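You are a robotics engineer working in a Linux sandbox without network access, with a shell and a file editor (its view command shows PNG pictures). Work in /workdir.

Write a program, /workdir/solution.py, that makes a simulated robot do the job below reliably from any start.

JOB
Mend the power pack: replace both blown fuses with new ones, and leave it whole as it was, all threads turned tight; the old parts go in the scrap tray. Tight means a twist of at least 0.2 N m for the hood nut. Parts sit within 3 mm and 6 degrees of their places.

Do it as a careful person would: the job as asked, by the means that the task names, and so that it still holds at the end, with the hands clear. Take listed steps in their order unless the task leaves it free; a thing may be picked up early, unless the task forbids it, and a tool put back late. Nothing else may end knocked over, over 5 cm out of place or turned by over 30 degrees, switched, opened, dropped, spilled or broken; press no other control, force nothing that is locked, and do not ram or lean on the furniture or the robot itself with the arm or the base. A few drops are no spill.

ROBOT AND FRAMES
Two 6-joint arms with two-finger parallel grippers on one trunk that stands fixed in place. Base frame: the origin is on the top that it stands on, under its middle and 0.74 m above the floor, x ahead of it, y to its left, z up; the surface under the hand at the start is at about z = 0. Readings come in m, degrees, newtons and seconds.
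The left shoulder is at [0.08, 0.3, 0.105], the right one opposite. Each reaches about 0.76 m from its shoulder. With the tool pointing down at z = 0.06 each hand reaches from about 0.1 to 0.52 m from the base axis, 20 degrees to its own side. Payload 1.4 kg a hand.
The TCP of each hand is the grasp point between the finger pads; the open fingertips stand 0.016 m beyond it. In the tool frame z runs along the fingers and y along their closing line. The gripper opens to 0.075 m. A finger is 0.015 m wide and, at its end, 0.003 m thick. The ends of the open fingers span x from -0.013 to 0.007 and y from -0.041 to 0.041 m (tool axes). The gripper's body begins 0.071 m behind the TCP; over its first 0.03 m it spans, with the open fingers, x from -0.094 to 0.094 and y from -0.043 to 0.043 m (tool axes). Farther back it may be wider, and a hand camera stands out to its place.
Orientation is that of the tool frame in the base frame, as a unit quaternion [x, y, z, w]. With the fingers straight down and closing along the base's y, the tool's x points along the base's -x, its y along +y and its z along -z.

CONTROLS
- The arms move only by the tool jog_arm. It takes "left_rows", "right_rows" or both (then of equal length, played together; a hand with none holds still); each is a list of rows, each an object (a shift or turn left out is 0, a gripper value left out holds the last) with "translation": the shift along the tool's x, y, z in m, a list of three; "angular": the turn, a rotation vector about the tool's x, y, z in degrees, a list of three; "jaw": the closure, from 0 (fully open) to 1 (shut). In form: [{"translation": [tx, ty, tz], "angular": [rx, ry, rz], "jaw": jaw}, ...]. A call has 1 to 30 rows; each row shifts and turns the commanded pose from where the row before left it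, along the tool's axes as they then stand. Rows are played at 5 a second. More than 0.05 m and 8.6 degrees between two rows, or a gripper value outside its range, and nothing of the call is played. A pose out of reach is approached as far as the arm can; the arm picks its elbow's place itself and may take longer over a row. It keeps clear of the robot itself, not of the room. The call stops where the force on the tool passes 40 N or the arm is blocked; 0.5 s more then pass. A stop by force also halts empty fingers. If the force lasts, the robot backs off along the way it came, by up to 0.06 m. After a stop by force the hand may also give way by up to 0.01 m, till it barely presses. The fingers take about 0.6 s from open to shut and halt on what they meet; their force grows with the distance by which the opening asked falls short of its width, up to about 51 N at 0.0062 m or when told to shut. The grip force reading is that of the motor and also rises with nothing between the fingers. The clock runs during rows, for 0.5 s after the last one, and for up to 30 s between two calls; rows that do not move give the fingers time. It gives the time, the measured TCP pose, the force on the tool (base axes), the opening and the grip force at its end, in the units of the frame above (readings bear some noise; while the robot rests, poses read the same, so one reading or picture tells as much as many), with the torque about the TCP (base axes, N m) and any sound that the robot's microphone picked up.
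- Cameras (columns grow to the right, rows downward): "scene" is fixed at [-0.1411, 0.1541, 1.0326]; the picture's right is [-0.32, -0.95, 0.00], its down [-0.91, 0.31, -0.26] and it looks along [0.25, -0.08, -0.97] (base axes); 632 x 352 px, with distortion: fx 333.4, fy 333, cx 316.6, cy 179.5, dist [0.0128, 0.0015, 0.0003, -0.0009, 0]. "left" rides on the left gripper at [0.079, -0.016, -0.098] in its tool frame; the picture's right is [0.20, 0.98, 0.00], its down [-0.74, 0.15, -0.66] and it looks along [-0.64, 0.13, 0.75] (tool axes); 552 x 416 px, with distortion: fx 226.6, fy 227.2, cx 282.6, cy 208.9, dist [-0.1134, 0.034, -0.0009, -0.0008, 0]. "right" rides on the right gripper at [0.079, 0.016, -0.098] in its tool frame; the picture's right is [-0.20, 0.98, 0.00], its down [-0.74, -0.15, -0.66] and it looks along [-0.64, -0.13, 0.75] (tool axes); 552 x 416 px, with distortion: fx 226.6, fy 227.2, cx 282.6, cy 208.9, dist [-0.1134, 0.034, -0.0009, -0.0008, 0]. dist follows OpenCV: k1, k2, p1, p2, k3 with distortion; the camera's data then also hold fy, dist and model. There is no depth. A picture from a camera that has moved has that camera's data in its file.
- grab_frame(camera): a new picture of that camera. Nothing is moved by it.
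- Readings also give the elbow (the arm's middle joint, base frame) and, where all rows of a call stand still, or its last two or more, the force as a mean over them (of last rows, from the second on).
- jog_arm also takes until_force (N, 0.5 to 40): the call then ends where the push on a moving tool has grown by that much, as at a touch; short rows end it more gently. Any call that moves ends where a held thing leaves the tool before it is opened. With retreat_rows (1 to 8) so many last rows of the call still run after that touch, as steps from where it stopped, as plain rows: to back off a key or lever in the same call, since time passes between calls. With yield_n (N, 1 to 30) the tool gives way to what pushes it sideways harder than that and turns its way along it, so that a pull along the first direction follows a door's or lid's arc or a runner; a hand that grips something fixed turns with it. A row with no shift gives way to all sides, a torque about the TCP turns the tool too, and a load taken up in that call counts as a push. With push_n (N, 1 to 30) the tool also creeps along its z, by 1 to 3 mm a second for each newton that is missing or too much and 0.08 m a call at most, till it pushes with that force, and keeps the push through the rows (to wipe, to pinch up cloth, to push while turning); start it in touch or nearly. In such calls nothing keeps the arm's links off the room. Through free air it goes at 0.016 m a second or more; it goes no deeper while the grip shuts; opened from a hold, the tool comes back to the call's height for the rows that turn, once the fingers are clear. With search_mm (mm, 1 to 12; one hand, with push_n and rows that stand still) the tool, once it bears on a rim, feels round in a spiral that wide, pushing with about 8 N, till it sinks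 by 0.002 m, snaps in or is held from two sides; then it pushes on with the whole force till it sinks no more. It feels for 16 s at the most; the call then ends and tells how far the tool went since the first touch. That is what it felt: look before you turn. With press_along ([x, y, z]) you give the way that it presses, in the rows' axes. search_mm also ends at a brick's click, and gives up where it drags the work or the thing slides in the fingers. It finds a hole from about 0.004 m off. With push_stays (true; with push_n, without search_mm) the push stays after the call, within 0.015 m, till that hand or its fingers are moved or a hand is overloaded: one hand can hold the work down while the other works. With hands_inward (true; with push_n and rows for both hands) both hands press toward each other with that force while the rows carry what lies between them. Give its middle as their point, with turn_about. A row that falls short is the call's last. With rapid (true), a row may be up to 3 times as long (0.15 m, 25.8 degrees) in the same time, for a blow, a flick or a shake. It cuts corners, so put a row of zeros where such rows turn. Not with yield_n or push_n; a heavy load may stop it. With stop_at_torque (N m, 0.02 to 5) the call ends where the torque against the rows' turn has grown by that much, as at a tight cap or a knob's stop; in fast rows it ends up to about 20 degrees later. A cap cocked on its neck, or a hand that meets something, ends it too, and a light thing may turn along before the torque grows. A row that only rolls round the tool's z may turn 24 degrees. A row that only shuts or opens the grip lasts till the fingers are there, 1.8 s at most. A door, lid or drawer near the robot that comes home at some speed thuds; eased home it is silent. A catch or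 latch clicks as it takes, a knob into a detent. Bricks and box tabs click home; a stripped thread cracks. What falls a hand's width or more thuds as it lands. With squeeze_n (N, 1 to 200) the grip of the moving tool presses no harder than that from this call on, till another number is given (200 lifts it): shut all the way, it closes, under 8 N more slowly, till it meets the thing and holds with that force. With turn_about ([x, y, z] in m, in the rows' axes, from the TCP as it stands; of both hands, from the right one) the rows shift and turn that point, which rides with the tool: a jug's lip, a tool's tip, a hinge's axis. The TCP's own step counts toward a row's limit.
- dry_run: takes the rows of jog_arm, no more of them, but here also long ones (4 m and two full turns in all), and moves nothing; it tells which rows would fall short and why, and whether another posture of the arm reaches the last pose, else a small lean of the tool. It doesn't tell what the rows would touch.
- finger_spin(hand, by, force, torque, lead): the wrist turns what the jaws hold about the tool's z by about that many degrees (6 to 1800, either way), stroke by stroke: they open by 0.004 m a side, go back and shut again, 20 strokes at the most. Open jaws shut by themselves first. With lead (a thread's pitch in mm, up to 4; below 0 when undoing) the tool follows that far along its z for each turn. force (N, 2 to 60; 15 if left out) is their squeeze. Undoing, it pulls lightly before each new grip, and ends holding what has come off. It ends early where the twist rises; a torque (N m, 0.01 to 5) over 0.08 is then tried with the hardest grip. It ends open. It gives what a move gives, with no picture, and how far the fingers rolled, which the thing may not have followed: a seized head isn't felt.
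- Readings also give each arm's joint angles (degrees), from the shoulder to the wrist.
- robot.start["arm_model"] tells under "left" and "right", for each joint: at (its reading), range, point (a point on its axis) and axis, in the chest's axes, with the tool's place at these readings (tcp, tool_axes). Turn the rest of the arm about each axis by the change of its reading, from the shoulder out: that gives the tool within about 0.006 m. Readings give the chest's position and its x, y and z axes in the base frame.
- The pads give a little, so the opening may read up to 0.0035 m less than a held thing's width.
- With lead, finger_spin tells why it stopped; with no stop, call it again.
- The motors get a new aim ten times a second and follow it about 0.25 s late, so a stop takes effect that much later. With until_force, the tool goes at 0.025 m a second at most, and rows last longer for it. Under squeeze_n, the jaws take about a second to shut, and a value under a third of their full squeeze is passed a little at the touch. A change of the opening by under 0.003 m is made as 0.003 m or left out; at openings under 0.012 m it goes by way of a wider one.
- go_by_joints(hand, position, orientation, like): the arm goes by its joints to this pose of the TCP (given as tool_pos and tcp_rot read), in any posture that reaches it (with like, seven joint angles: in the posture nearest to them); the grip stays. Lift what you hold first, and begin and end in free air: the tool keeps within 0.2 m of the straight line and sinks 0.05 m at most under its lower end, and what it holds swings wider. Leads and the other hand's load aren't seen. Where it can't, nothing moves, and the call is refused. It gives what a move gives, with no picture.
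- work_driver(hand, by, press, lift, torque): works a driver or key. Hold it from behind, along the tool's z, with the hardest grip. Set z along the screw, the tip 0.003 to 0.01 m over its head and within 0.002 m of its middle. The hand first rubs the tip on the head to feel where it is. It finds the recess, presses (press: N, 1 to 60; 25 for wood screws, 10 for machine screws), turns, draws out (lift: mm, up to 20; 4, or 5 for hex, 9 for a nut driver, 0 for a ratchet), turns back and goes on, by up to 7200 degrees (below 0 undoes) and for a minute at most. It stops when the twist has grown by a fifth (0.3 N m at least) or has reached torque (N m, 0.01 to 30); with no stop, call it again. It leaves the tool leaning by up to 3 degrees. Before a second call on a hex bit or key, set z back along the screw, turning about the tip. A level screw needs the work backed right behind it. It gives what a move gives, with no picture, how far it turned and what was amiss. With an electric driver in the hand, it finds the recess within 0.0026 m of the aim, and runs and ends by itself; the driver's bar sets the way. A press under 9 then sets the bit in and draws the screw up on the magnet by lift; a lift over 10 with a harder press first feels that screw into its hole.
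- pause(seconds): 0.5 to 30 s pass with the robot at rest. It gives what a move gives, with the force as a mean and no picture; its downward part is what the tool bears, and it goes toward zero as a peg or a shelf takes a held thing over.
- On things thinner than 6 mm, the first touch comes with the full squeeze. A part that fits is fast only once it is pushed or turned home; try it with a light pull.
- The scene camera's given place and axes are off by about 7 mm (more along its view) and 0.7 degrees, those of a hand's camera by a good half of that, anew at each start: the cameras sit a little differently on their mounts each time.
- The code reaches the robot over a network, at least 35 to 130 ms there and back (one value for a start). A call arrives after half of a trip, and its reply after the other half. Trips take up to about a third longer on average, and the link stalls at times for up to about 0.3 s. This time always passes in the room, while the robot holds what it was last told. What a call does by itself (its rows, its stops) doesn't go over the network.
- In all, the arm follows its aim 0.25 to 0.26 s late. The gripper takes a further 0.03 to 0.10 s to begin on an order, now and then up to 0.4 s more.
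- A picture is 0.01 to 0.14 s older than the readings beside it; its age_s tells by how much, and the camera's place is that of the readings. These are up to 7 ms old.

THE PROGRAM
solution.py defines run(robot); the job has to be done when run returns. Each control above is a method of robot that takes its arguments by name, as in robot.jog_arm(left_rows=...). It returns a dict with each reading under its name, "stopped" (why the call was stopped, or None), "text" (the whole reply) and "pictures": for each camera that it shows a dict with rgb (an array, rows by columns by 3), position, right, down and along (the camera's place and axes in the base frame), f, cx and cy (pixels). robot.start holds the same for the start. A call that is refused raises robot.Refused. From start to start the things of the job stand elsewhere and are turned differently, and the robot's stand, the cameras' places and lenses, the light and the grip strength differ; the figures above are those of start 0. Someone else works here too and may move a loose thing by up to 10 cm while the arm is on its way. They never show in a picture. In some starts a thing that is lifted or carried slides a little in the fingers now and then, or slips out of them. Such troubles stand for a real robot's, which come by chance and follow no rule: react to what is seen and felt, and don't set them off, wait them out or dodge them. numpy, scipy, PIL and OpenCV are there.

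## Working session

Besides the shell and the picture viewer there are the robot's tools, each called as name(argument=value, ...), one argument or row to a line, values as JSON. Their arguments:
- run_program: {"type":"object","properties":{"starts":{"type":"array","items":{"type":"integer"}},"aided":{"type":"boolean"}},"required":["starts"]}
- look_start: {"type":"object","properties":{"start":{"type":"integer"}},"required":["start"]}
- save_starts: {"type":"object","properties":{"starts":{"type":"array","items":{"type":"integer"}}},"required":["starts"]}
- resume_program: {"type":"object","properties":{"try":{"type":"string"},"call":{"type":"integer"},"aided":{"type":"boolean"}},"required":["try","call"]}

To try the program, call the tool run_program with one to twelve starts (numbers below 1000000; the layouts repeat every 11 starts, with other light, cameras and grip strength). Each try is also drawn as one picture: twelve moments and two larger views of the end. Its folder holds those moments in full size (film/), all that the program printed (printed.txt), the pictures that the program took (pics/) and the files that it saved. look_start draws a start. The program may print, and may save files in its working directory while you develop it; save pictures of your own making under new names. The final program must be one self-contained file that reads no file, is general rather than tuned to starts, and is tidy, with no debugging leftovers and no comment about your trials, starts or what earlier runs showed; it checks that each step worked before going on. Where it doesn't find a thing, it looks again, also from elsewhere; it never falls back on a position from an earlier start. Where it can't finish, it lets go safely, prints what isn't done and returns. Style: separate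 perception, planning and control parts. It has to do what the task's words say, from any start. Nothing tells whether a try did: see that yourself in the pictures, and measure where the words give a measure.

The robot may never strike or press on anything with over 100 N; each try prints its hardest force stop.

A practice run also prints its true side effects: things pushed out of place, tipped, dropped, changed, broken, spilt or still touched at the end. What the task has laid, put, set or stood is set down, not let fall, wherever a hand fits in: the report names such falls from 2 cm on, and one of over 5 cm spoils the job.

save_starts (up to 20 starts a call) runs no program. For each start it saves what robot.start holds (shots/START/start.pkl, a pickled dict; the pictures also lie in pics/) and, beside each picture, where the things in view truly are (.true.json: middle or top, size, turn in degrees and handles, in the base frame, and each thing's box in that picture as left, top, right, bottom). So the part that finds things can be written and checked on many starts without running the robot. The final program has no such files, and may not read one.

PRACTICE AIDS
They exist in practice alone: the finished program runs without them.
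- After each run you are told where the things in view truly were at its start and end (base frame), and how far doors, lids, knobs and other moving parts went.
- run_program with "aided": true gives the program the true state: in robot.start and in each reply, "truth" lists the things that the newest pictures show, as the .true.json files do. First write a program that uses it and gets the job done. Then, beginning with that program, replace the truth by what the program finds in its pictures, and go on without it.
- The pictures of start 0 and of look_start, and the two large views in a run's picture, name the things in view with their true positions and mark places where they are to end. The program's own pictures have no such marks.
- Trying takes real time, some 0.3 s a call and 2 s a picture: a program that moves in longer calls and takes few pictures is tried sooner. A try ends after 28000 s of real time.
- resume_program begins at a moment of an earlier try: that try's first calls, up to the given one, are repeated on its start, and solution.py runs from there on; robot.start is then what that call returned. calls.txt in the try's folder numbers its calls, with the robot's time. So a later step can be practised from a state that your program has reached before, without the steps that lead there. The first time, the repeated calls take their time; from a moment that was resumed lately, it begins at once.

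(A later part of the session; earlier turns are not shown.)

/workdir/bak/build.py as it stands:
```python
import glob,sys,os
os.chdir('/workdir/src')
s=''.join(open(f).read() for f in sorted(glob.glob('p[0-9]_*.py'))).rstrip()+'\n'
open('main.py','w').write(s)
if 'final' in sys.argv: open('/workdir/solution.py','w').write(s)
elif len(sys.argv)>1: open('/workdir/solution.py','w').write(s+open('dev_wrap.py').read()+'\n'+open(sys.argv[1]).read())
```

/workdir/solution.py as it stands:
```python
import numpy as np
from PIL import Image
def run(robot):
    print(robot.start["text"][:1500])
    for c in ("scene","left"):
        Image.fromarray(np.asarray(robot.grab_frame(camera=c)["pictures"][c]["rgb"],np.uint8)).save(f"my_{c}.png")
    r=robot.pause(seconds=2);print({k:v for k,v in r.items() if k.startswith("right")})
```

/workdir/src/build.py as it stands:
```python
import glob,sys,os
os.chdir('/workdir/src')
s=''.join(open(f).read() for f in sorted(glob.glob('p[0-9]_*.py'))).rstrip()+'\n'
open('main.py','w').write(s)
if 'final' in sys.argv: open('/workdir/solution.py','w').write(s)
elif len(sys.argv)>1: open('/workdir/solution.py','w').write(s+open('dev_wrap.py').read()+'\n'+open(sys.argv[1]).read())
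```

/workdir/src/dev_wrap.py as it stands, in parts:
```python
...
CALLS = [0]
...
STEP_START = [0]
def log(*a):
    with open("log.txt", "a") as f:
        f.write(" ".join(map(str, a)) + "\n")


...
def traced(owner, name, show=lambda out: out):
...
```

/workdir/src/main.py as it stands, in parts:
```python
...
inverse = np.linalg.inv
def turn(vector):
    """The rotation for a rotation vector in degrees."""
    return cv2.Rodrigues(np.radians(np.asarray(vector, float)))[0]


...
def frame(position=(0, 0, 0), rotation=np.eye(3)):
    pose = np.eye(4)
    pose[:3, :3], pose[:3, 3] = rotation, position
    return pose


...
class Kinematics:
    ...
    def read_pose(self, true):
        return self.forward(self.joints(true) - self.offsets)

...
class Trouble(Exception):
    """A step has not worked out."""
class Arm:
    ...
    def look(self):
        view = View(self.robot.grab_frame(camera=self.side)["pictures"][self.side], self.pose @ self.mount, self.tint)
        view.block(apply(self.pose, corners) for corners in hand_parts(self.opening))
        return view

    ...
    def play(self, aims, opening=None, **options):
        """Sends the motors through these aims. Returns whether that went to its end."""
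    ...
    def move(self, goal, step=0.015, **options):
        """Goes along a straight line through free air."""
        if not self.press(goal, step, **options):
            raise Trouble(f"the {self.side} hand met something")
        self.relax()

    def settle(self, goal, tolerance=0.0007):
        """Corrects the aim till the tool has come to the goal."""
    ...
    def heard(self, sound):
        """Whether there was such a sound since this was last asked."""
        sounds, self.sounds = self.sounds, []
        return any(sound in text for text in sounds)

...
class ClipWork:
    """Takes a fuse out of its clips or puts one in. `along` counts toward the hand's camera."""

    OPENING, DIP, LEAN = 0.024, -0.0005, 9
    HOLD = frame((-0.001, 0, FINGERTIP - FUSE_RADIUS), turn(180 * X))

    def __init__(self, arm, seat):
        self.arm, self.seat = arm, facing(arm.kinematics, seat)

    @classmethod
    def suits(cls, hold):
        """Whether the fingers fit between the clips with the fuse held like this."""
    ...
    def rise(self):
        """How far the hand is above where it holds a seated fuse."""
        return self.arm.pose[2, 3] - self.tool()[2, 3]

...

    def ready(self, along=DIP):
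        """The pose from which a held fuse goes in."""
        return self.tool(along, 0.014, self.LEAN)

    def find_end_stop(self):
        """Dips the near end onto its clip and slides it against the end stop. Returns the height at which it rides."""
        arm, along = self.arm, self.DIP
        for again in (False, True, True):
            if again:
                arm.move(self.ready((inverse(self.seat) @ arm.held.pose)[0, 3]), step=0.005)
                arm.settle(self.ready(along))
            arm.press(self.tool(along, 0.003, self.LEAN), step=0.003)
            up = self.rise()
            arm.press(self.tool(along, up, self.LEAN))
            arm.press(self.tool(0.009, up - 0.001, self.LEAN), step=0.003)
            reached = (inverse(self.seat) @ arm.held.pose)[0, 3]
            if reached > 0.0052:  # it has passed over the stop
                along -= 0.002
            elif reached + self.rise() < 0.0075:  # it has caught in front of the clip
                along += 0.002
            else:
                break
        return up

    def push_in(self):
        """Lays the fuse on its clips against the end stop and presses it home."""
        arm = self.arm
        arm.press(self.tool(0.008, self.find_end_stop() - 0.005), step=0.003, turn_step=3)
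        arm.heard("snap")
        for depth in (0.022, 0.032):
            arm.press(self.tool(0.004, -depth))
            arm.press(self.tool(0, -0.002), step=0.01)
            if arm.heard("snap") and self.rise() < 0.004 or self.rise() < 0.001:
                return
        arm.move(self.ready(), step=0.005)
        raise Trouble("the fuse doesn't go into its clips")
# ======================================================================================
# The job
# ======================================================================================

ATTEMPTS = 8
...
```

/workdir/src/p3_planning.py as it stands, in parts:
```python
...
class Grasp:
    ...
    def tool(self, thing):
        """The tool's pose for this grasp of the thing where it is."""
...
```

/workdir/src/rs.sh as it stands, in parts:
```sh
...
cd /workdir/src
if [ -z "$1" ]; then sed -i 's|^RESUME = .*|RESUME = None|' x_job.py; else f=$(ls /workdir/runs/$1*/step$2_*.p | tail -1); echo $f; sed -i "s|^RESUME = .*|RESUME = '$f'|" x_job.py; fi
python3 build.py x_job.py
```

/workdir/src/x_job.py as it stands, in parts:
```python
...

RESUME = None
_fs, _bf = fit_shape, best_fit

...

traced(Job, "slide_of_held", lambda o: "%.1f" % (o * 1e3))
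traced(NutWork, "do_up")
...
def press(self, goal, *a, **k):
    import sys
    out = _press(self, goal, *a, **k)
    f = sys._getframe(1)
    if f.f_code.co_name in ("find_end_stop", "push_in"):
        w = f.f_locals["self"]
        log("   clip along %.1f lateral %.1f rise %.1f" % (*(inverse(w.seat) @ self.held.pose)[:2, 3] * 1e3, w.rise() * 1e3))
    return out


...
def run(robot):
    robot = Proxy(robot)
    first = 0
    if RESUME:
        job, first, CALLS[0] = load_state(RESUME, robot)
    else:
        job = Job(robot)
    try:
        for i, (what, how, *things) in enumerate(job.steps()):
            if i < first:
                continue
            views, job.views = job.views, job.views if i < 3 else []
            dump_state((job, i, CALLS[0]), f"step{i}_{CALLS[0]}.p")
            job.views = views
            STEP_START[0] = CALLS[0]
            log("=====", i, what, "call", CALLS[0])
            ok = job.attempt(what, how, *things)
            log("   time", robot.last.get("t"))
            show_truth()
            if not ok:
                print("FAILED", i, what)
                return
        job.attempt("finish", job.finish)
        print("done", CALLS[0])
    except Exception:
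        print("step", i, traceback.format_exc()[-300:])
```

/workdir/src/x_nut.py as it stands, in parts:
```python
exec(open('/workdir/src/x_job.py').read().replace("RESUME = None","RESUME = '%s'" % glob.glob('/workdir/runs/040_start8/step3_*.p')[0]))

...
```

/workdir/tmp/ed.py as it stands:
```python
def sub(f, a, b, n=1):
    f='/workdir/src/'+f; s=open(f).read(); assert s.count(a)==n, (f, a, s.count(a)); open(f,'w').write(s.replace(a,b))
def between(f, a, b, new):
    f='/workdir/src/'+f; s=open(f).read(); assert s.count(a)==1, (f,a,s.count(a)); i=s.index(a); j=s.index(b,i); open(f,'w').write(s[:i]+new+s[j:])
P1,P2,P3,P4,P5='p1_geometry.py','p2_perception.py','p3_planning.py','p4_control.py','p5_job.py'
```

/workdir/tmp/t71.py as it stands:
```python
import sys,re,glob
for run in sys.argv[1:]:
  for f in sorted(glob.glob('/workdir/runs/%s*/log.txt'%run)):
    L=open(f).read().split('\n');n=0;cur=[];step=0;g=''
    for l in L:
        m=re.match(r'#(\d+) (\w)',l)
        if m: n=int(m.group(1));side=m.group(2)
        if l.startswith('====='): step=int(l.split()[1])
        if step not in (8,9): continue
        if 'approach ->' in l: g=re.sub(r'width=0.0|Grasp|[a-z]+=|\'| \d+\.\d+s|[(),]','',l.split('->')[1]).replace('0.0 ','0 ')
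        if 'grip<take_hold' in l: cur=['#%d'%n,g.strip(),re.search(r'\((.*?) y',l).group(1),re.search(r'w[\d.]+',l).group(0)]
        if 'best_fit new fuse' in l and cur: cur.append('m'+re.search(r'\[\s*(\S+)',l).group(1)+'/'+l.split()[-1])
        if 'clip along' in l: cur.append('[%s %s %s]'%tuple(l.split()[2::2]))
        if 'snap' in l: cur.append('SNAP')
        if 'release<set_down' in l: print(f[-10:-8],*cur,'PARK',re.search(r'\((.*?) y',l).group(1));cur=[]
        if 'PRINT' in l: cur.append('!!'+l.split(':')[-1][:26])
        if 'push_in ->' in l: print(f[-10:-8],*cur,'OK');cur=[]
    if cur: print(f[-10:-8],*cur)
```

```bash
cd /workdir/tmp; python3 t71.py 046 | cut -c1-420
```

```text
33 #436 left 1 0.006 0 10 -10 0.014 120.2 -202.6 24.6 w8.0 m-1.5/0.81 PARK 324.4 230.1 19.4
33 #468 left 1 0.007 180 0 0 0 319.5 243.5 11.9 w8.7 m-2.1/0.38 PARK 320.4 245.6 13.6
33 #494 left 1 0.007 180 0 0 0 318.4 244.8 12.1 w8.7 m-2.3/0.42 PARK 317.9 243.1 12.3
33 #528 left 1 0.007 180 0 0 0 319.3 242.5 11.6 w8.7 m-3.1/0.33 m-2.7/0.46 !! the fuse has slid in the  PARK 318.1 241.8 13.9
33 #573 left 1 0.007 180 0 0 0 322.4 242.4 11.7 w8.7 m-0.6/0.44 m0.3/0.50 m0.1/0.42 [-2.6 -0.4 5.3] [-2.6 0.1 5.6] [-1.7 -1.1 5.5] !!   PRINT step 8     return
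34 #283 right 1 0.007 180 0 0 0 121.4 75.5 17.4 w8.7 m4.4/0.35 m-0.6/0.58 m0./0.51 [-2.0 -0.1 5.7] [-2.1 -0.5 5.8] [-1.0 0.7 6.1] [1.0 0.2 5.6] [0.9 0.1 5.7] [1.3 1.0 5.9] [1.5 0.6 5.8] [1.6 0.7 6.0] [1.8 0.9 6.2] [1.9 0.2 3.8] SNAP [0.8 -0.7 -1.1] [1.0 -0.6 0.0] OK
34 #333 right 38 0.005 270 0 0 0 20.7 98.3 30.1 w36.7 m-0./0.92 PARK 220.3 -438.1 17.0
34 #355 right 1 0.007 180 0 0 0 224.5 -435.6 13.8 w8.7 m-0.3/0.60 m0.4/0.48 m0.2/0.56 [-1.1 -0.0 5.0] [-1.2 -0.5 4.8] [-0.3 0.3 5.1] [0.7 -0.1 6.6] [0.8 0.1 6.9] [1.4 0.4 7.1] [1.5 -0.1 6.2] [0.4 -0.6 4.8] [0.3 -0.6 5.6] [2.1 -0.7 3.8] [0.4 -0.8 5.6] !! the fuse doesn't go into  PARK 216.0 -437.9 14.9
34 #405 right 1 0.007 180 0 0 0 217.0 -438.9 14.1 w8.7 m0.3/0.65 m0.3/0.49 m0.3/0.53 [-0.8 0.2 5.4] [-0.8 0.3 5.6] [0.4 0.6 5.3] [0.7 -0.4 5.6] [0.8 0.1 5.8] [1.2 0.4 6.2] [2.4 -0.2 8.0] [3.3 -0.5 8.3] [7.6 0.0 7.7] [8.8 0.0 6.1] [8.3 -0.7 5.1] [8.1 -0.7 5.6] [8.1 -0.8 4.7] [7.7 -0.7 5.6] !! the fuse doesn't go into  PARK 217.3 -439.7 14.9
34 #455 right 1 0.007 180 0 0 0 215.7 -438.6 14.4 w8.7 m0.5/0.51 m0.2/0.37 m8.4/0.52 !! the fuse has slid in the  PARK 224.8 -442.6 15.6
34 #485 right 1 0.007 180 0 0 0 225.6 -442.4 14.1 w8.7 m0.3/0.65 m0.2/0.42 m0.4/0.53 [-1.2 -0.5 5.2] [-1.2 -0.8 5.3] [-0.3 0.1 5.9] [0.1 -1.0 5.0] [0.2 -0.6 5.2] [0.7 0.5 5.6] [2.9 -0.2 8.5] [2.8 -0.3 8.6] [4.4 0.2 8.6] [4.3 -0.8 6.6] [3.9 -0.7 5.4] [3.5 -1.4 6.1] [5.1 -1.7 4.2] [3.3 -1.4 6.0] !! the fuse doesn't go into  PARK 216.0 -439.1 14.8
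34 #537 right 1 0.007 180 0 0 0 216.0 -438.3 14.2 w8.7 m0.6/0.60 m0.4/0.42 m0.1/0.53 [-1.3 0.3 5.2] [-1.3 0.1 5.4] [0.1 1.6 5.4] [0.2 -0.1 5.3] [0.2 0.0 5.5] [1.1 1.3 5.6] [2.4 1.1 7.7] [2.8 0.3 7.9] [5.8 0.4 7.7] [6.2 0.1 5.9] [5.5 -0.5 4.8] [5.4 -0.5 5.5] [6.0 -1.6 3.7] [5.5 -1.2 5.3] !! the fuse doesn't go into  !!   PRINT FAILED 9 fit the 
35 #270 right 1 0.007 180 0 0 0 260.8 -60.8 13.6 w8.6 m-0.3/0.57 m0.7/0.35 m1.1/0.38 [-2.4 -0.1 5.5] [-2.5 0.3 5.6] [0.2 0.7 6.3] [0.0 -0.0 5.9] [0.5 0.6 6.1] [2.3 0.5 6.3] [2.0 0.0 4.0] SNAP [1.5 -0.0 -1.7] [1.7 -0.2 -0.8] OK
35 #313 left 1 0.007 180 0 -10 0 118.3 58.2 16.0 w8.6 m0.2/0.68 m0.4/0.43 m0.3/0.34 [-1.7 -0.3 6.0] [-1.6 -0.7 6.2] [0.7 -0.5 6.8] [0.1 -0.5 5.8] [0.2 0.7 6.2] [0.7 -0.4 6.3] [1.5 0.1 6.0] [1.5 0.0 6.3] [1.8 -0.4 6.2] [2.2 0.8 4.4] SNAP [1.3 0.4 -1.3] [1.5 0.5 -0.4] OK
36 #262 left 1 0.007 0 -20 0 0 -23.7 180.0 21.2 w8.7 m0.6/0.59 PARK -40.5 120.1 22.5
36 #295 left 1 0.007 180 0 0 0 -38.4 120.5 19.2 w8.7 m-0.8/0.67 m0.3/0.44 m0.6/0.39 [-1.5 -0.7 6.5] [-1.4 -0.6 6.7] [-1.0 -1.3 6.6] [0.0 -0.9 6.4] [0.1 -1.0 6.7] [0.5 -1.3 7.0] [1.6 -1.2 6.7] [1.5 -0.7 7.0] [1.8 -0.2 7.2] [2.8 -0.1 5.6] SNAP [1.7 0.2 -0.4] [2.1 -0.7 0.5] OK
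36 #345 right 1 0.007 180 0 0 0 241.4 -26.9 14.6 w8.7 m0./0.52 m8.5/0.66 !! the fuse has slid in the  PARK -27.4 -119.3 18.5
36 #375 right 1 0.007 180 0 0 0 -26.4 -119.4 16.3 w8.7 m-0.7/0.57 m0.4/0.38 m5.8/0.36 !! the fuse has slid in the  PARK -22.8 -121.4 17.5
36 #408 right 1 0.007 180 0 0 0 -23.9 -120.2 16.4 w8.7 m0./0.56 m0.3/0.36 m0.5/0.36 [-1.9 0.9 6.3] [-1.9 0.8 6.5] [-1.5 0.6 6.9] [1.0 0.5 5.9] [1.0 0.7 5.9] [1.7 1.1 6.2] [1.9 -0.1 4.0] SNAP [1.3 -0.3 -0.8] [1.6 0.3 -0.1] OK
37 #264 left 1 0.007 180 0 10 0 217.0 61.5 14.3 w8.5 m0.4/0.76 m0.2/0.66 m0.3/0.59 [-1.1 0.3 5.9] [-1.1 0.7 6.2] [-0.5 -0.8 6.6] [0.6 -0.2 5.9] [0.7 -0.5 6.0] [1.2 -1.0 6.5] [1.9 0.1 4.3] SNAP [0.9 0.5 -1.0] [1.2 1.3 -0.1] OK
37 !! no hand gets at the new f !! no hand gets at the new f !! no hand gets at the new f !! no hand gets at the new f !! no hand gets at the new f !!   PRINT FAILED 9 fit the 
38 #283 left 1 0.007 0 0 0 0 -15.7 194.3 18.5 w8.7 m-0.5/0.62 m0.6/0.54 m8.3/0.48 !! the fuse has slid in the  PARK -38.0 194.5 19.5
38 #323 left 1 0.007 180 0 0 0 -38.4 196.9 18.9 w8.7 m-1.3/0.57 m0.4/0.51 m0.3/0.38 [-1.8 0.4 6.1] [-1.8 0.2 6.2] [-1.2 0.1 6.3] [0.4 0.2 5.9] [0.4 0.3 6.1] [1.0 0.0 6.2] [1.6 0.2 6.7] [1.6 0.7 6.8] [1.9 0.6 6.9] [2.1 0.9 4.9] SNAP [1.0 1.4 -0.8] [1.1 1.0 -0.0] OK
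38 #368 left 1 0.007 180 0 0 0 109.9 92.3 17.1 w8.5 m-0.6/0.66 m0.3/0.55 m0.1/0.56 [-1.4 -0.2 5.9] [-1.3 0.9 5.8] [0.9 -0.1 6.6] [0.5 1.8 5.0] [0.6 -0.2 5.5] [1.0 -0.1 5.9] [3.6 1.5 7.9] [3.8 0.6 8.4] [7.6 0.5 7.8] [9.5 -0.3 6.1] [8.7 -0.2 5.0] [7.1 -0.1 5.6] [7.3 -0.0 4.7] [5.7 0.1 5.8] !! the fuse doesn't go into  PARK -40.1 201.1 20.3
38 #433 left 1 0.007 180 0 0 0 -37.0 202.6 18.5 w8.9 m-1.3/0.54 m0.3/0.42 m0.1/0.46 [-1.0 -0.7 5.6] [-1.0 -0.6 5.8] [0.2 -0.8 6.0] [0.4 0.1 5.7] [0.4 -0.4 5.8] [1.4 -1.4 6.2] [1.5 0.0 5.3] SNAP [0.5 -0.1 -1.1] [0.6 0.3 -0.3] OK
39 #268 right 1 0.007 180 0 10 0 104.0 69.3 20.6 w8.6 m0.4/0.71 m0.2/0.56 m7.8/0.64 !! the fuse has slid in the  PARK 226.5 -218.7 16.0
39 #303 right 1 0.007 180 0 0 0 225.6 -220.8 13.0 w8.8 m0.7/0.55 m0.6/0.48 m5.1/0.35 [-1.6 0.1 5.9] [-1.6 -0.1 6.0] [-1.0 0.8 6.3] [1.9 0.4 6.4] [1.9 0.3 6.5] [2.2 0.9 6.4] [2.6 -0.4 4.4] SNAP [1.5 -0.5 -0.9] [1.5 -0.4 -0.0] OK
39 #349 left 38 0.005 270 -30 0 0.0055 0.1 196.1 20.9 w36.9 m-0./0.93 PARK -44.5 120.9 23.1
39 #381 left 1 0.007 0 20 0 0 -38.7 128.3 18.3 w8.6 m-1./0.47 PARK -38.7 123.9 19.0
39 #413 left 1 0.007 180 20 0 0 -37.6 124.3 18.1 w8.6 m-0.6/0.47 PARK -40.5 124.8 19.4
39 #440 left 1 0.007 180 20 0 0 -39.8 124.4 18.4 w8.6 m-1.2/0.50 PARK -40.0 124.5 18.7
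39 #469 left 1 0.007 180 20 0 0 -40.6 124.2 18.3 w8.6 m-0.7/0.58 PARK -40.8 124.5 19.1
39 #502 left 1 0.007 180 20 0 0 -40.4 123.8 17.9 w8.6 m-0.1/0.38 PARK -40.1 122.8 18.8
39 #529 left 1 0.007 180 20 0 0 -39.3 122.7 18.2 w8.6 m-0.5/0.41 PARK -40.8 122.0 18.1
39 #562 left 1 0.007 180 20 0 0 -41.1 124.0 18.1 w8.6 m-0.5/0.50 PARK -40.3 125.3 18.7
39 #593 left 1 0.007 180 20 0 0 -38.8 124.0 18.3 w8.6 m-0.8/0.38 PARK -37.9 124.5 18.8
39 !!   PRINT step 9  = View(se
40 #263 left 1 0.007 0 10 0 0 83.1 113.1 17.6 w8.6 m-6.5/0.24 PARK 316.9 220.3 14.8
40 #301 left 1 0.007 180 0 0 0 319.2 219.9 13.6 w8.6 m0.5/0.33 m0.4/0.52 m5.1/0.49 !! the fuse has slid in the  PARK 323.8 220.0 14.8
40 #335 left 1 0.007 180 0 0 0 323.8 218.9 13.1 w8.6 m0./0.51 m0.3/0.52 m7.9/0.46 !! the fuse has slid in the  PARK 326.4 218.7 14.0
40 #374 left 1 0.007 180 0 0 0 323.3 218.9 13.2 w8.6 m-1.9/0.34 m-1.4/0.56 m0.2/0.41 [-2.2 -0.2 6.1] [-2.2 -0.2 6.2] [-1.7 -0.3 6.6] [-0.8 -0.4 5.8] [-0.8 -0.4 5.9] [-0.3 -0.4 6.1] [1.8 -0.6 7.7] [2.3 -0.5 8.1] [2.5 -1.2 7.7] [2.8 -1.8 7.0] [1.8 -0.8 5.9] [1.6 -0.5 6.6] [1.8 -0.4 5.5] [1.3 -0.2 6.5] !! the fuse doesn't go into  PARK 316.6 218.8 13.4
40 #431 left 1 0.007 180 0 0 0 319.6 218.3 13.4 w8.6 m0.1/0.44 m0.3/0.53 m8.1/0.51 !! the fuse has slid in the  PARK 327.5 218.5 13.4
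40 #471 left 1 0.007 180 0 0 0 326.1 219.4 13.0 w8.6 m-1.5/0.32 m-1./0.49 m0.1/0.46 [-1.6 0.0 5.7] [-1.6 0.0 5.9] [-1.2 0.0 6.1] [0.5 0.1 5.6] [0.5 0.3 5.8] [1.0 0.2 5.9] [1.9 0.7 6.2] [1.8 0.7 6.3] [2.2 0.1 6.5] [2.6 1.3 5.5] SNAP [1.1 1.8 -0.6] [1.5 1.0 0.6] OK
40 #516 right 38 0.005 270 20 0 0 249.0 -42.3 14.4 w37.1 m0./0.96 PARK 253.4 -182.8 16.3
40 #546 right 1 0.007 180 0 0 0 260.0 -177.5 13.2 w8.6 m0.5/0.65 m0.3/0.53 m0.3/0.41 [-2.0 0.3 5.6] [-1.9 0.7 5.9] [0.5 0.3 6.8] [0.7 -0.3 5.5] [0.7 -0.0 5.6] [1.6 0.3 6.3] [2.1 -0.8 3.3] SNAP [1.1 -0.6 -2.0] [1.5 -0.7 -1.2] OK
41 #304 right 1 0.007 0 0 0 0 243.2 -66.6 13.7 w8.5 m-0.1/0.56 m7.8/0.34 m1.2/0.43 [-2.4 -0.7 5.6] [-2.4 -0.5 5.7] [-0.7 -0.2 6.4] [-1.4 -0.4 5.3] [-1.4 -0.2 5.5] [-0.9 -0.0 5.8] [2.1 0.8 7.8] [2.1 0.0 8.1] [2.9 0.9 8.0] [2.6 -0.0 6.9] [1.9 -0.1 5.7] [1.7 0.0 6.4] [4.1 -0.3 3.0] [1.7 0.9 6.7] !! the fuse doesn't go into  PARK 235.7 -201.4 15.0
41 #363 right 1 0.007 180 0 0 0 236.1 -201.1 15.3 w8.9 m0.2/0.53 m0.6/0.30 m1./0.44 [-1.6 0.3 5.1] [-1.6 0.4 5.3] [-0.8 0.3 6.1] [0.6 0.3 6.1] [0.6 0.3 6.3] [1.3 0.1 6.4] [1.5 -0.5 6.6] [0.8 -0.6 4.3] [1.0 -0.6 5.6] [3.1 -0.4 0.4] [1.1 0.2 3.3] !! the fuse doesn't go into  PARK 238.7 -202.2 18.6
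41 #412 right 1 0.007 180 0 0 0 237.6 -202.1 15.2 w8.9 m-0./0.48 m0.7/0.42 m0.3/0.40 [-1.5 0.8 5.6] [-1.5 0.8 5.7] [-1.0 0.5 6.4] [-0.3 1.0 6.2] [-0.3 0.9 6.5] [0.0 0.7 6.7] [2.1 0.3 6.3] [2.1 0.6 6.5] [2.4 -0.0 6.8] [2.7 0.7 4.6] SNAP [2.2 0.7 0.0] [1.9 0.3 0.8] OK
41 #471 left 1 0.007 0 20 0 0 -39.9 135.0 18.6 w8.5 m-0.2/0.46 PARK -40.1 123.6 19.2
41 #501 left 1 0.007 180 20 0 0 -39.7 125.9 18.6 w8.5 m-0.9/0.41 PARK -40.8 124.8 19.2
41 #527 left 1 0.007 180 20 0 0 -41.9 123.9 18.7 w8.5 m-0.5/0.54 PARK -38.5 124.0 20.0
41 #560 left 1 0.007 180 20 0 0 -39.6 123.6 18.7 w8.5 m-0.7/0.43 PARK -39.1 122.8 20.1
41 #588 left 1 0.007 180 20 0 0 -39.2 123.2 18.9 w8.5 m-0.8/0.41 PARK -39.5 123.1 20.0
41 #619 left 1 0.007 180 20 0 0 -39.9 122.4 18.5 w8.5 m-0.3/0.46 PARK -39.1 142.8 19.7
41 #650 left 1 0.007 180 20 0 0 -40.3 144.1 18.5 w8.5 m0.1/0.62 PARK -39.0 124.2 20.1
41 #680 left 1 0.007 180 20 0 0 -38.8 123.7 18.8 w8.5 m-1.3/0.46 PARK -39.6 123.8 19.8
41 #707 left 1 0.007 180 20 0 0 -39.4 124.9 18.8 w8.5 m-1.3/0.57 PARK -39.9 123.2 19.1
41 !!   PRINT step 9     return
42 #261 left 1 0.007 0 0 10 0 -31.7 159.5 19.6 w8.7 m-0.3/0.68 m0.5/0.47 m8.7/0.55 !! the fuse has slid in the  PARK 346.3 240.6 13.7
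42 #300 left 1 0.007 180 0 0 0 344.7 240.9 12.1 w8.8 m-1.9/0.28 m-1.4/0.53 m0.3/0.45 [-2.1 1.1 6.1] [-2.0 0.8 6.5] [-0.2 0.2 6.5] [-0.2 -0.4 6.4] [-0.3 1.2 6.4] [1.1 0.2 6.6] [1.8 1.5 6.1] [0.7 0.6 4.9] [0.5 0.5 5.8] [0.7 0.8 3.8] [0.3 1.5 5.5] !! the fuse doesn't go into  PARK 340.1 237.5 13.8
42 #373 left 1 0.007 180 0 0 0 342.4 239.0 12.7 w8.7 m0.5/0.24 m1.1/0.44 m0.2/0.53 [-0.4 -1.2 6.3] [-0.6 0.1 6.5] [0.1 -1.0 6.7] [0.8 -0.7 6.8] [0.8 -0.7 7.0] [1.0 -1.0 6.9] [2.1 0.1 5.7] SNAP [1.7 0.2 0.2] [1.6 0.1 1.0] OK
42 #416 left 1 0.007 180 -10 0 0 -49.8 110.1 21.7 w8.7 m-1.6/0.54 PARK 336.7 237.5 13.6
42 #446 left 1 0.007 180 0 0 0 339.7 238.8 13.1 w8.7 m0.2/0.29 m1.2/0.37 m-0.3/0.45 [0.0 -0.1 5.8] [0.1 0.3 6.1] [0.6 -0.3 6.5] [1.9 0.2 6.7] [1.7 0.3 6.9] [2.4 -0.3 7.1] [2.8 0.6 4.9] SNAP [1.4 0.4 -0.0] [1.4 0.2 0.7] OK
43 #284 left 1 0.007 0 0 10 0 -31.1 80.9 19.2 w8.7 m-1.3/0.59 m0./0.42 m0.6/0.41 [-2.5 0.2 5.8] [-1.6 0.2 6.1] [1.2 -1.1 5.8] [0.2 -0.7 4.5] [0.0 0.2 5.0] [0.4 -0.9 5.0] [3.4 -0.3 7.2] [3.6 -0.8 7.6] [5.6 -0.2 7.8] [7.6 0.8 6.5] [7.4 0.8 5.4] [7.2 1.3 6.2] [7.1 1.3 4.8] [5.2 1.4 6.3] !! the fuse doesn't go into  PARK 317.4 258.5 14.9
43 #342 left 1 0.007 180 0 0 0 316.0 258.7 13.5 w8.7 m0.7/0.23 m1.2/0.50 m0.2/0.54 [-2.7 0.4 6.0] [-2.6 0.2 6.3] [-1.8 0.0 6.6] [-0.3 1.2 7.1] [-0.1 0.7 7.4] [1.8 0.2 7.3] [2.7 1.7 5.9] SNAP [1.4 0.2 -0.5] [1.2 1.0 0.6] OK
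43 #384 left 1 0.007 180 0 0 0 95.4 80.8 16.9 w8.7 m0.2/0.68 m0.9/0.51 m0.1/0.47 [-1.8 0.3 6.5] [-1.7 0.0 6.6] [0.5 0.2 6.8] [0.1 0.9 6.7] [0.3 0.5 7.8] [1.2 0.1 6.5] [2.7 1.2 4.9] SNAP [1.2 1.3 -1.0] [1.7 1.0 -0.3] OK
```

```bash
cd /workdir/src; cat > /workdir/tmp/e1.py <<'EOF'
from ed import *
s=open(P4).read()
i=s.index("    def ready(self, along=DIP):")
s=s[:i]+'''    def ready(self, along=DIP):
        """The pose from which a held fuse goes in."""
        return self.tool(along, 0.014, self.LEAN)

    def along(self):
        return (inverse(self.seat) @ self.arm.held.pose)[0, 3]

    def lay_on(self, along):
        """Dips the near end onto its clip and lets it up again under a push, so that it slides against the end stop.
        Then lowers the far end. Returns whether both ends have come to lie between the stops."""
        arm = self.arm
        arm.press(self.tool(along, 0.003, self.LEAN), step=0.003)
        dipped = self.rise()
        arm.press(self.tool(self.PUSH, dipped, self.LEAN), step=0.003)
        wedged = self.rise()
        for up in dipped + np.arange(0.001, 0.009, 0.001):
            arm.press(self.tool(self.PUSH, up, self.LEAN))
            if self.rise() > wedged + 0.0006:
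                break
        if self.along() > 0.0045:
            return False
        arm.press(self.tool(self.PUSH, dipped - 0.005), step=0.003, turn_step=3)
        return self.rise() < dipped + 0.0003

    def push_in(self):
        """Lays the fuse on its clips and presses it home."""
        arm = self.arm
        for along in (self.DIP, self.DIP - 0.002, self.DIP + 0.001):
            arm.settle(self.ready(along))
            if self.lay_on(along):
                arm.heard("snap")
                for depth in (0.022, 0.032):
                    arm.press(self.tool(0.004, -depth))
                    arm.press(self.tool(0, -0.002), step=0.01)
                    if arm.heard("snap") and self.rise() < 0.004 or self.rise() < 0.001:
                        return
                break
            arm.move(self.ready(self.along()), step=0.005)
        arm.move(self.ready(), step=0.005)
        raise Trouble("the fuse doesn't go into its clips")


'''
s=s.replace("OPENING, DIP, LEAN = 0.024, -0.0005, 9","OPENING, DIP, PUSH, LEAN = 0.024, -0.0005, 0.009, 9")
open(P4,'w').write(s)
EOF
PYTHONPATH=/workdir/tmp python3 /workdir/tmp/e1.py
python3 - <<'EOF'
s=open('/workdir/src/x_job.py').read()
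s=s.replace('("find_end_stop", "push_in")','("lay_on", "push_in")')
s=s.replace('traced(Job, "slide_of_held"','''_fr = fit_rims


def fit_rims(view, guess):
    import sys
    out = _fr(view, guess)
    if not sys._getframe(1).f_code.co_name.startswith(("<", "find_small")):
        log("   best_fit new fuse", "moved", ((inverse(guess) @ out[0])[:3, 3] * 1e3).round(1), "%d" % out[1])
    return out


traced(Job, "slide_of_held"''',1)
s=s.replace("            if i < first:\n                continue\n","            if i < first:\n                continue\n            if i > LAST:\n                return\n").replace("RESUME = None","RESUME = None\nLAST = 99")
open('/workdir/src/x_job.py','w').write(s)
EOF
cat > x_fuse.py <<'EOF'
exec(open('/workdir/src/x_job.py').read())
LAST = 9
_real = ClipWork.push_in


def experiment(self):
    arm = self.arm
    for dip, mode in [(-0.0015, 'raise'), (-0.0015, 'roll'), (-0.0015, 'sway'), (0.0005, 'raise')]:
        STEP_START[0] = CALLS[0]
        out = []
        def rec():
            out.append("%.1f/%.1f" % (self.along() * 1e3, self.rise() * 1e3))
        def at(along, up, lean=9, roll=0, side=0):
            return self.seat @ frame((along, side, up), turn(roll * X) @ turn(lean * Y)) @ inverse(arm.hold)
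        arm.settle(self.ready(dip))
        arm.press(at(dip, 0.003), step=0.003); rec()
        up = self.rise()
        arm.press(at(0.009, up), step=0.003); rec()
        if mode == 'raise':
            for k in range(1, 11):
                arm.press(at(0.009, up + 0.001 * k)); rec()
                if self.along() > 0.0045 or self.rise() > up + 0.005:
                    break
        else:
            for k in range(4):
                way = [at(0.009, up - 0.001, roll=r) if mode == 'roll' else at(0.009, up - 0.001, side=r * 0.0007) for r in (3, 6, 3, 0, -3, -6, -3, 0)]
                arm.play([arm.kinematics.read_pose(p) for p in way]); rec()
            arm.press(at(0.009, up - 0.005, 0), step=0.003, turn_step=3); rec()
        arm.move(self.ready(self.along()), step=0.005)
        log("   EXP", mode, *out)
    v = arm.look()
    pose, ok = _fr(v, arm.held.pose)
    log("   EXP slid %.1f" % ((inverse(arm.held.pose) @ pose)[0, 3] * 1e3), ok)
    return _real(self)


ClipWork.push_in = experiment
EOF
sed -i 's|^RESUME = .*|RESUME = None|' x_job.py; python3 build.py x_fuse.py; python3 -c "
import ast;ast.parse(open('/workdir/solution.py').read())"
```

```text
(no output)
```

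run_program(
  starts=[44,45,50,51,52,53],
  aided=true,
)

```text
start 44: the program ran to its end; ended at 1391 s after 1104 calls; force stops 0; side effects: none; picture: runs/048_start44/film.png
truly, at the start (base frame, m): power pack hood middle [0.135, -0.06, 0.082], turned -90.0 degrees; new fuse middle [0.0, 0.119, 0.005], turned -70.0 degrees; new fuse middle [0.125, -0.19, 0.005], turned 124.0 degrees; hood nut middle [0.135, 0.012, 0.097], turned -90.0 degrees; hood nut middle [0.135, -0.132, 0.097], turned -90.0 degrees; scrap tray top [0.19, 0.155, 0.004], turned -90.0 degrees; scrap tray middle [0.19, 0.155, 0.011], turned -90.0 degrees; power pack leaflet middle [0.43, -0.016, 0.133], turned -107.0 degrees; nail brush middle [0.46, 0.62, 0.137], turned -10.0 degrees; power pack chassis middle [0.135, -0.06, 0.051], turned -90.0 degrees; fuse rest middle [0.065, 0.145, 0.011], turned -90.0 degrees; safety goggles middle [0.3, 0.66, 0.157], turned -75.0 degrees; cross screwdriver middle [0.62, 0.64, 0.135], turned -70.0 degrees
truly, at the end (base frame, m): power pack hood middle [0.261, -0.337, 0.036], turned 150.0 degrees; orange relay middle [0.169, -0.09, 0.067], turned -90.0 degrees; new fuse middle [0.107, -0.088, 0.061], turned 90.0 degrees; new fuse middle [0.107, -0.03, 0.061], turned 90.0 degrees; hood nut middle [0.277, 0.318, 0.007], turned 11.0 degrees; hood nut middle [-0.018, -0.127, 0.007], turned 134.0 degrees; blown fuse middle [0.195, 0.179, 0.009], turned -60.0 degrees; blown fuse middle [0.192, 0.134, 0.009], turned -30.0 degrees; scrap tray top [0.19, 0.155, 0.004], turned -90.0 degrees; power pack chassis middle [0.135, -0.06, 0.051], turned -90.0 degrees; fuse rest middle [0.065, 0.145, 0.011], turned -90.0 degrees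; scrap tray middle [0.19, 0.155, 0.011], turned -90.0 degrees; power pack leaflet middle [0.43, -0.016, 0.133], turned -107.0 degrees
#434 Trying to fit the first new fuse: the fuse doesn't go into its clips.
#542 Trying to fit the first new fuse: the fuse doesn't go into its clips.
#659 Trying to fit the first new fuse: the fuse doesn't go into its clips.
#754 Trying to fit the first new fuse: the fuse doesn't go into its clips.
#991 Trying to fit the second new fuse: the fuse doesn't go into its clips.

start 45: the program ran to its end; ended at 897 s after 604 calls; force stops 0; side effects: none; picture: runs/048_start45/film.png
truly, at the start (base frame, m): power pack hood middle [0.135, -0.06, 0.082], turned -90.0 degrees; new fuse middle [0.013, 0.094, 0.015], turned 46.0 degrees; new fuse middle [0.114, 0.076, 0.005], turned -61.0 degrees; hood nut middle [0.135, 0.012, 0.097], turned -90.0 degrees; hood nut middle [0.135, -0.132, 0.097], turned -90.0 degrees; scrap tray top [0.19, 0.155, 0.004], turned -90.0 degrees; scrap tray middle [0.19, 0.155, 0.011], turned -90.0 degrees; nail brush middle [0.46, 0.62, 0.137], turned -10.0 degrees; power pack leaflet middle [0.4, -0.181, 0.133], turned -105.0 degrees; cross screwdriver middle [0.62, 0.64, 0.135], turned -70.0 degrees; power pack chassis middle [0.135, -0.06, 0.051], turned -90.0 degrees; fuse rest middle [0.025, 0.108, 0.011], turned -120.0 degrees
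truly, at the end (base frame, m): power pack hood middle [0.212, -0.44, 0.036], turned 149.0 degrees; orange relay middle [0.169, -0.09, 0.067], turned -90.0 degrees; new fuse middle [0.107, -0.03, 0.061], turned -90.0 degrees; new fuse middle [0.107, -0.089, 0.061], turned -90.0 degrees; hood nut middle [0.279, 0.315, 0.007], turned 5.0 degrees; hood nut middle [0.192, -0.241, 0.007], turned -76.0 degrees; blown fuse middle [0.19, 0.18, 0.009], turned -60.0 degrees; blown fuse middle [0.193, 0.132, 0.009], turned 0.0 degrees; scrap tray top [0.19, 0.155, 0.004], turned -90.0 degrees; power pack chassis middle [0.135, -0.06, 0.051], turned -90.0 degrees; fuse rest middle [0.025, 0.108, 0.011], turned -120.0 degrees; scrap tray middle [0.19, 0.155, 0.011], turned -90.0 degrees; power pack leaflet middle [0.407, -0.177, 0.133], turned -104.0 degrees
#499 Trying to fit the second new fuse: the fuse doesn't go into its clips.

start 50: the program ran to its end; ended at 735 s after 523 calls; force stops 0; side effects: none; picture: runs/048_start50/film.png
truly, at the start (base frame, m): power pack hood middle [0.135, -0.06, 0.082], turned -90.0 degrees; new fuse middle [0.0, 0.2, 0.005], turned 114.0 degrees; new fuse middle [0.1, 0.066, 0.005], turned 141.0 degrees; hood nut middle [0.135, 0.012, 0.097], turned -90.0 degrees; hood nut middle [0.135, -0.132, 0.097], turned -90.0 degrees; scrap tray top [0.19, 0.155, 0.004], turned -90.0 degrees; scrap tray middle [0.19, 0.155, 0.011], turned -90.0 degrees; power pack leaflet middle [0.454, -0.019, 0.133], turned -76.0 degrees; nail brush middle [0.46, 0.62, 0.137], turned -10.0 degrees; power pack chassis middle [0.135, -0.06, 0.051], turned -90.0 degrees; fuse rest middle [0.065, 0.145, 0.011], turned -90.0 degrees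; safety goggles middle [0.3, 0.66, 0.157], turned -75.0 degrees; cross screwdriver middle [0.62, 0.64, 0.135], turned -70.0 degrees
truly, at the end (base frame, m): power pack hood middle [0.285, -0.275, 0.036], turned 122.0 degrees; orange relay middle [0.169, -0.09, 0.067], turned -90.0 degrees; new fuse middle [0.107, -0.031, 0.061], turned -90.0 degrees; new fuse middle [0.107, -0.089, 0.061], turned 90.0 degrees; hood nut middle [0.296, 0.306, 0.007], turned -45.0 degrees; blown fuse middle [0.187, 0.179, 0.009], turned -59.0 degrees; blown fuse middle [0.193, 0.133, 0.009], turned 0.0 degrees; scrap tray top [0.19, 0.155, 0.004], turned -90.0 degrees; power pack chassis middle [0.135, -0.06, 0.051], turned -90.0 degrees; fuse rest middle [0.065, 0.145, 0.011], turned -90.0 degrees; scrap tray middle [0.19, 0.155, 0.011], turned -90.0 degrees; safety goggles middle [0.3, 0.66, 0.157], turned -75.0 degrees; nail brush middle [0.46, 0.62, 0.137], turned -10.0 degrees; power pack leaflet middle [0.454, -0.019, 0.133], turned -76.0 degrees

start 51: the program ran to its end; ended at 1272 s after 988 calls; force stops 0; side effects: pp fuse1 is still touched; picture: runs/048_start51/film.png
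truly, at the start (base frame, m): power pack hood middle [0.135, -0.06, 0.082], turned -90.0 degrees; new fuse middle [0.255, -0.035, 0.005], turned 23.0 degrees; new fuse middle [0.092, 0.106, 0.005], turned 86.0 degrees; hood nut middle [0.135, 0.012, 0.097], turned -90.0 degrees; hood nut middle [0.135, -0.132, 0.097], turned -90.0 degrees; scrap tray top [0.19, 0.155, 0.004], turned -90.0 degrees; power pack leaflet middle [0.428, -0.133, 0.133], turned -81.0 degrees; scrap tray middle [0.19, 0.155, 0.011], turned -90.0 degrees; power pack chassis middle [0.135, -0.06, 0.051], turned -90.0 degrees; nail brush middle [0.46, 0.62, 0.137], turned -10.0 degrees; safety goggles middle [0.3, 0.66, 0.157], turned -75.0 degrees; fuse rest middle [0.056, 0.157, 0.011], turned -88.0 degrees; cross screwdriver middle [0.62, 0.64, 0.135], turned -70.0 degrees
truly, at the end (base frame, m): power pack hood middle [0.224, -0.36, 0.036], turned 91.0 degrees; orange relay middle [0.168, -0.09, 0.067], turned -90.0 degrees; new fuse middle [0.107, -0.03, 0.062], turned -90.0 degrees; new fuse middle [0.104, -0.088, 0.075], turned 89.0 degrees; hood nut middle [0.311, 0.296, 0.007], turned 10.0 degrees; hood nut middle [0.249, -0.179, 0.007], turned 14.0 degrees; power pack chassis middle [0.134, -0.06, 0.051], turned -90.0 degrees; fuse rest middle [0.056, 0.158, 0.011], turned -86.0 degrees; scrap tray middle [0.19, 0.155, 0.011], turned -90.0 degrees; power pack leaflet middle [0.428, -0.133, 0.133], turned -81.0 degrees
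#540 Trying to fit the second new fuse: the fuse doesn't go into its clips.
#639 Trying to fit the second new fuse: the fuse doesn't go into its clips.
#754 Trying to fit the second new fuse: the fuse doesn't go into its clips.
#866 Trying to fit the second new fuse: the fuse doesn't go into its clips.
#988 Trying to fit the second new fuse: the fuse doesn't go into its clips.
#988 FAILED 9 fit the second new fuse

start 52: the program ran to its end; ended at 743 s after 516 calls; force stops 0; side effects: none; picture: runs/048_start52/film.png
truly, at the start (base frame, m): power pack hood middle [0.135, -0.06, 0.082], turned -90.0 degrees; new fuse middle [0.249, -0.067, 0.005], turned 140.0 degrees; new fuse middle [-0.037, 0.131, 0.005], turned -71.0 degrees; hood nut middle [0.135, 0.012, 0.097], turned -90.0 degrees; hood nut middle [0.135, -0.132, 0.097], turned -90.0 degrees; scrap tray top [0.19, 0.155, 0.004], turned -90.0 degrees; scrap tray middle [0.19, 0.155, 0.011], turned -90.0 degrees; power pack leaflet middle [0.427, -0.035, 0.133], turned -89.0 degrees; power pack chassis middle [0.135, -0.06, 0.051], turned -90.0 degrees; nail brush middle [0.46, 0.62, 0.137], turned -10.0 degrees; fuse rest middle [0.065, 0.145, 0.011], turned -90.0 degrees; cross screwdriver middle [0.62, 0.64, 0.135], turned -70.0 degrees
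truly, at the end (base frame, m): power pack hood middle [0.229, -0.297, 0.036], turned 91.0 degrees; orange relay middle [0.169, -0.09, 0.067], turned -90.0 degrees; new fuse middle [0.107, -0.089, 0.061], turned -90.0 degrees; new fuse middle [0.107, -0.031, 0.061], turned 90.0 degrees; hood nut middle [0.266, 0.32, 0.007], turned -44.0 degrees; hood nut middle [-0.01, -0.13, 0.007], turned 97.0 degrees; power pack chassis middle [0.135, -0.06, 0.051], turned -90.0 degrees; fuse rest middle [0.061, 0.16, 0.011], turned -92.0 degrees; scrap tray middle [0.19, 0.155, 0.011], turned -90.0 degrees; power pack leaflet middle [0.427, -0.035, 0.133], turned -89.0 degrees
#383 Trying to fit the second new fuse: the fingers didn't shut on the new fuse.

start 53: the program ran to its end; ended at 1563 s after 1187 calls; force stops 0; side effects: pp fuse1 is still touched; picture: runs/048_start53/film.png
truly, at the start (base frame, m): power pack hood middle [0.135, -0.06, 0.082], turned -90.0 degrees; new fuse middle [-0.024, 0.161, 0.005], turned 96.0 degrees; new fuse middle [-0.045, 0.121, 0.005], turned -61.0 degrees; hood nut middle [0.135, 0.012, 0.097], turned -90.0 degrees; hood nut middle [0.135, -0.132, 0.097], turned -90.0 degrees; scrap tray top [0.19, 0.155, 0.004], turned -90.0 degrees; power pack leaflet middle [0.416, -0.146, 0.133], turned -85.0 degrees; scrap tray middle [0.19, 0.155, 0.011], turned -90.0 degrees; power pack chassis middle [0.135, -0.06, 0.051], turned -90.0 degrees; nail brush middle [0.46, 0.62, 0.137], turned -10.0 degrees; fuse rest middle [0.063, 0.155, 0.011], turned -86.0 degrees; safety goggles middle [0.3, 0.66, 0.157], turned -75.0 degrees; cross screwdriver middle [0.62, 0.64, 0.135], turned -70.0 degrees
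truly, at the end (base frame, m): power pack hood middle [0.216, -0.276, 0.036], turned -92.0 degrees; orange relay middle [0.169, -0.09, 0.067], turned -90.0 degrees; new fuse middle [0.107, -0.031, 0.061], turned 90.0 degrees; new fuse middle [0.108, -0.09, 0.076], turned 90.0 degrees; hood nut middle [0.306, 0.294, 0.007], turned 14.0 degrees; hood nut middle [-0.019, -0.12, 0.007], turned 133.0 degrees; power pack chassis middle [0.135, -0.06, 0.051], turned -90.0 degrees; fuse rest middle [0.063, 0.155, 0.011], turned -86.0 degrees; scrap tray middle [0.19, 0.155, 0.011], turned -90.0 degrees; power pack leaflet middle [0.416, -0.146, 0.133], turned -85.0 degrees
#405 Trying to fit the first new fuse: the fuse doesn't go into its clips.
#515 Trying to fit the first new fuse: the fuse doesn't go into its clips.
#774 Trying to fit the second new fuse: the fuse doesn't go into its clips.
#879 Trying to fit the second new fuse: the fuse doesn't go into its clips.
#989 Trying to fit the second new fuse: the fuse doesn't go into its clips.
#1090 Trying to fit the second new fuse: the fuse doesn't go into its clips.
#1187 Trying to fit the second new fuse: the fuse doesn't go into its clips.
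#1187 FAILED 9 fit the second new fuse
```

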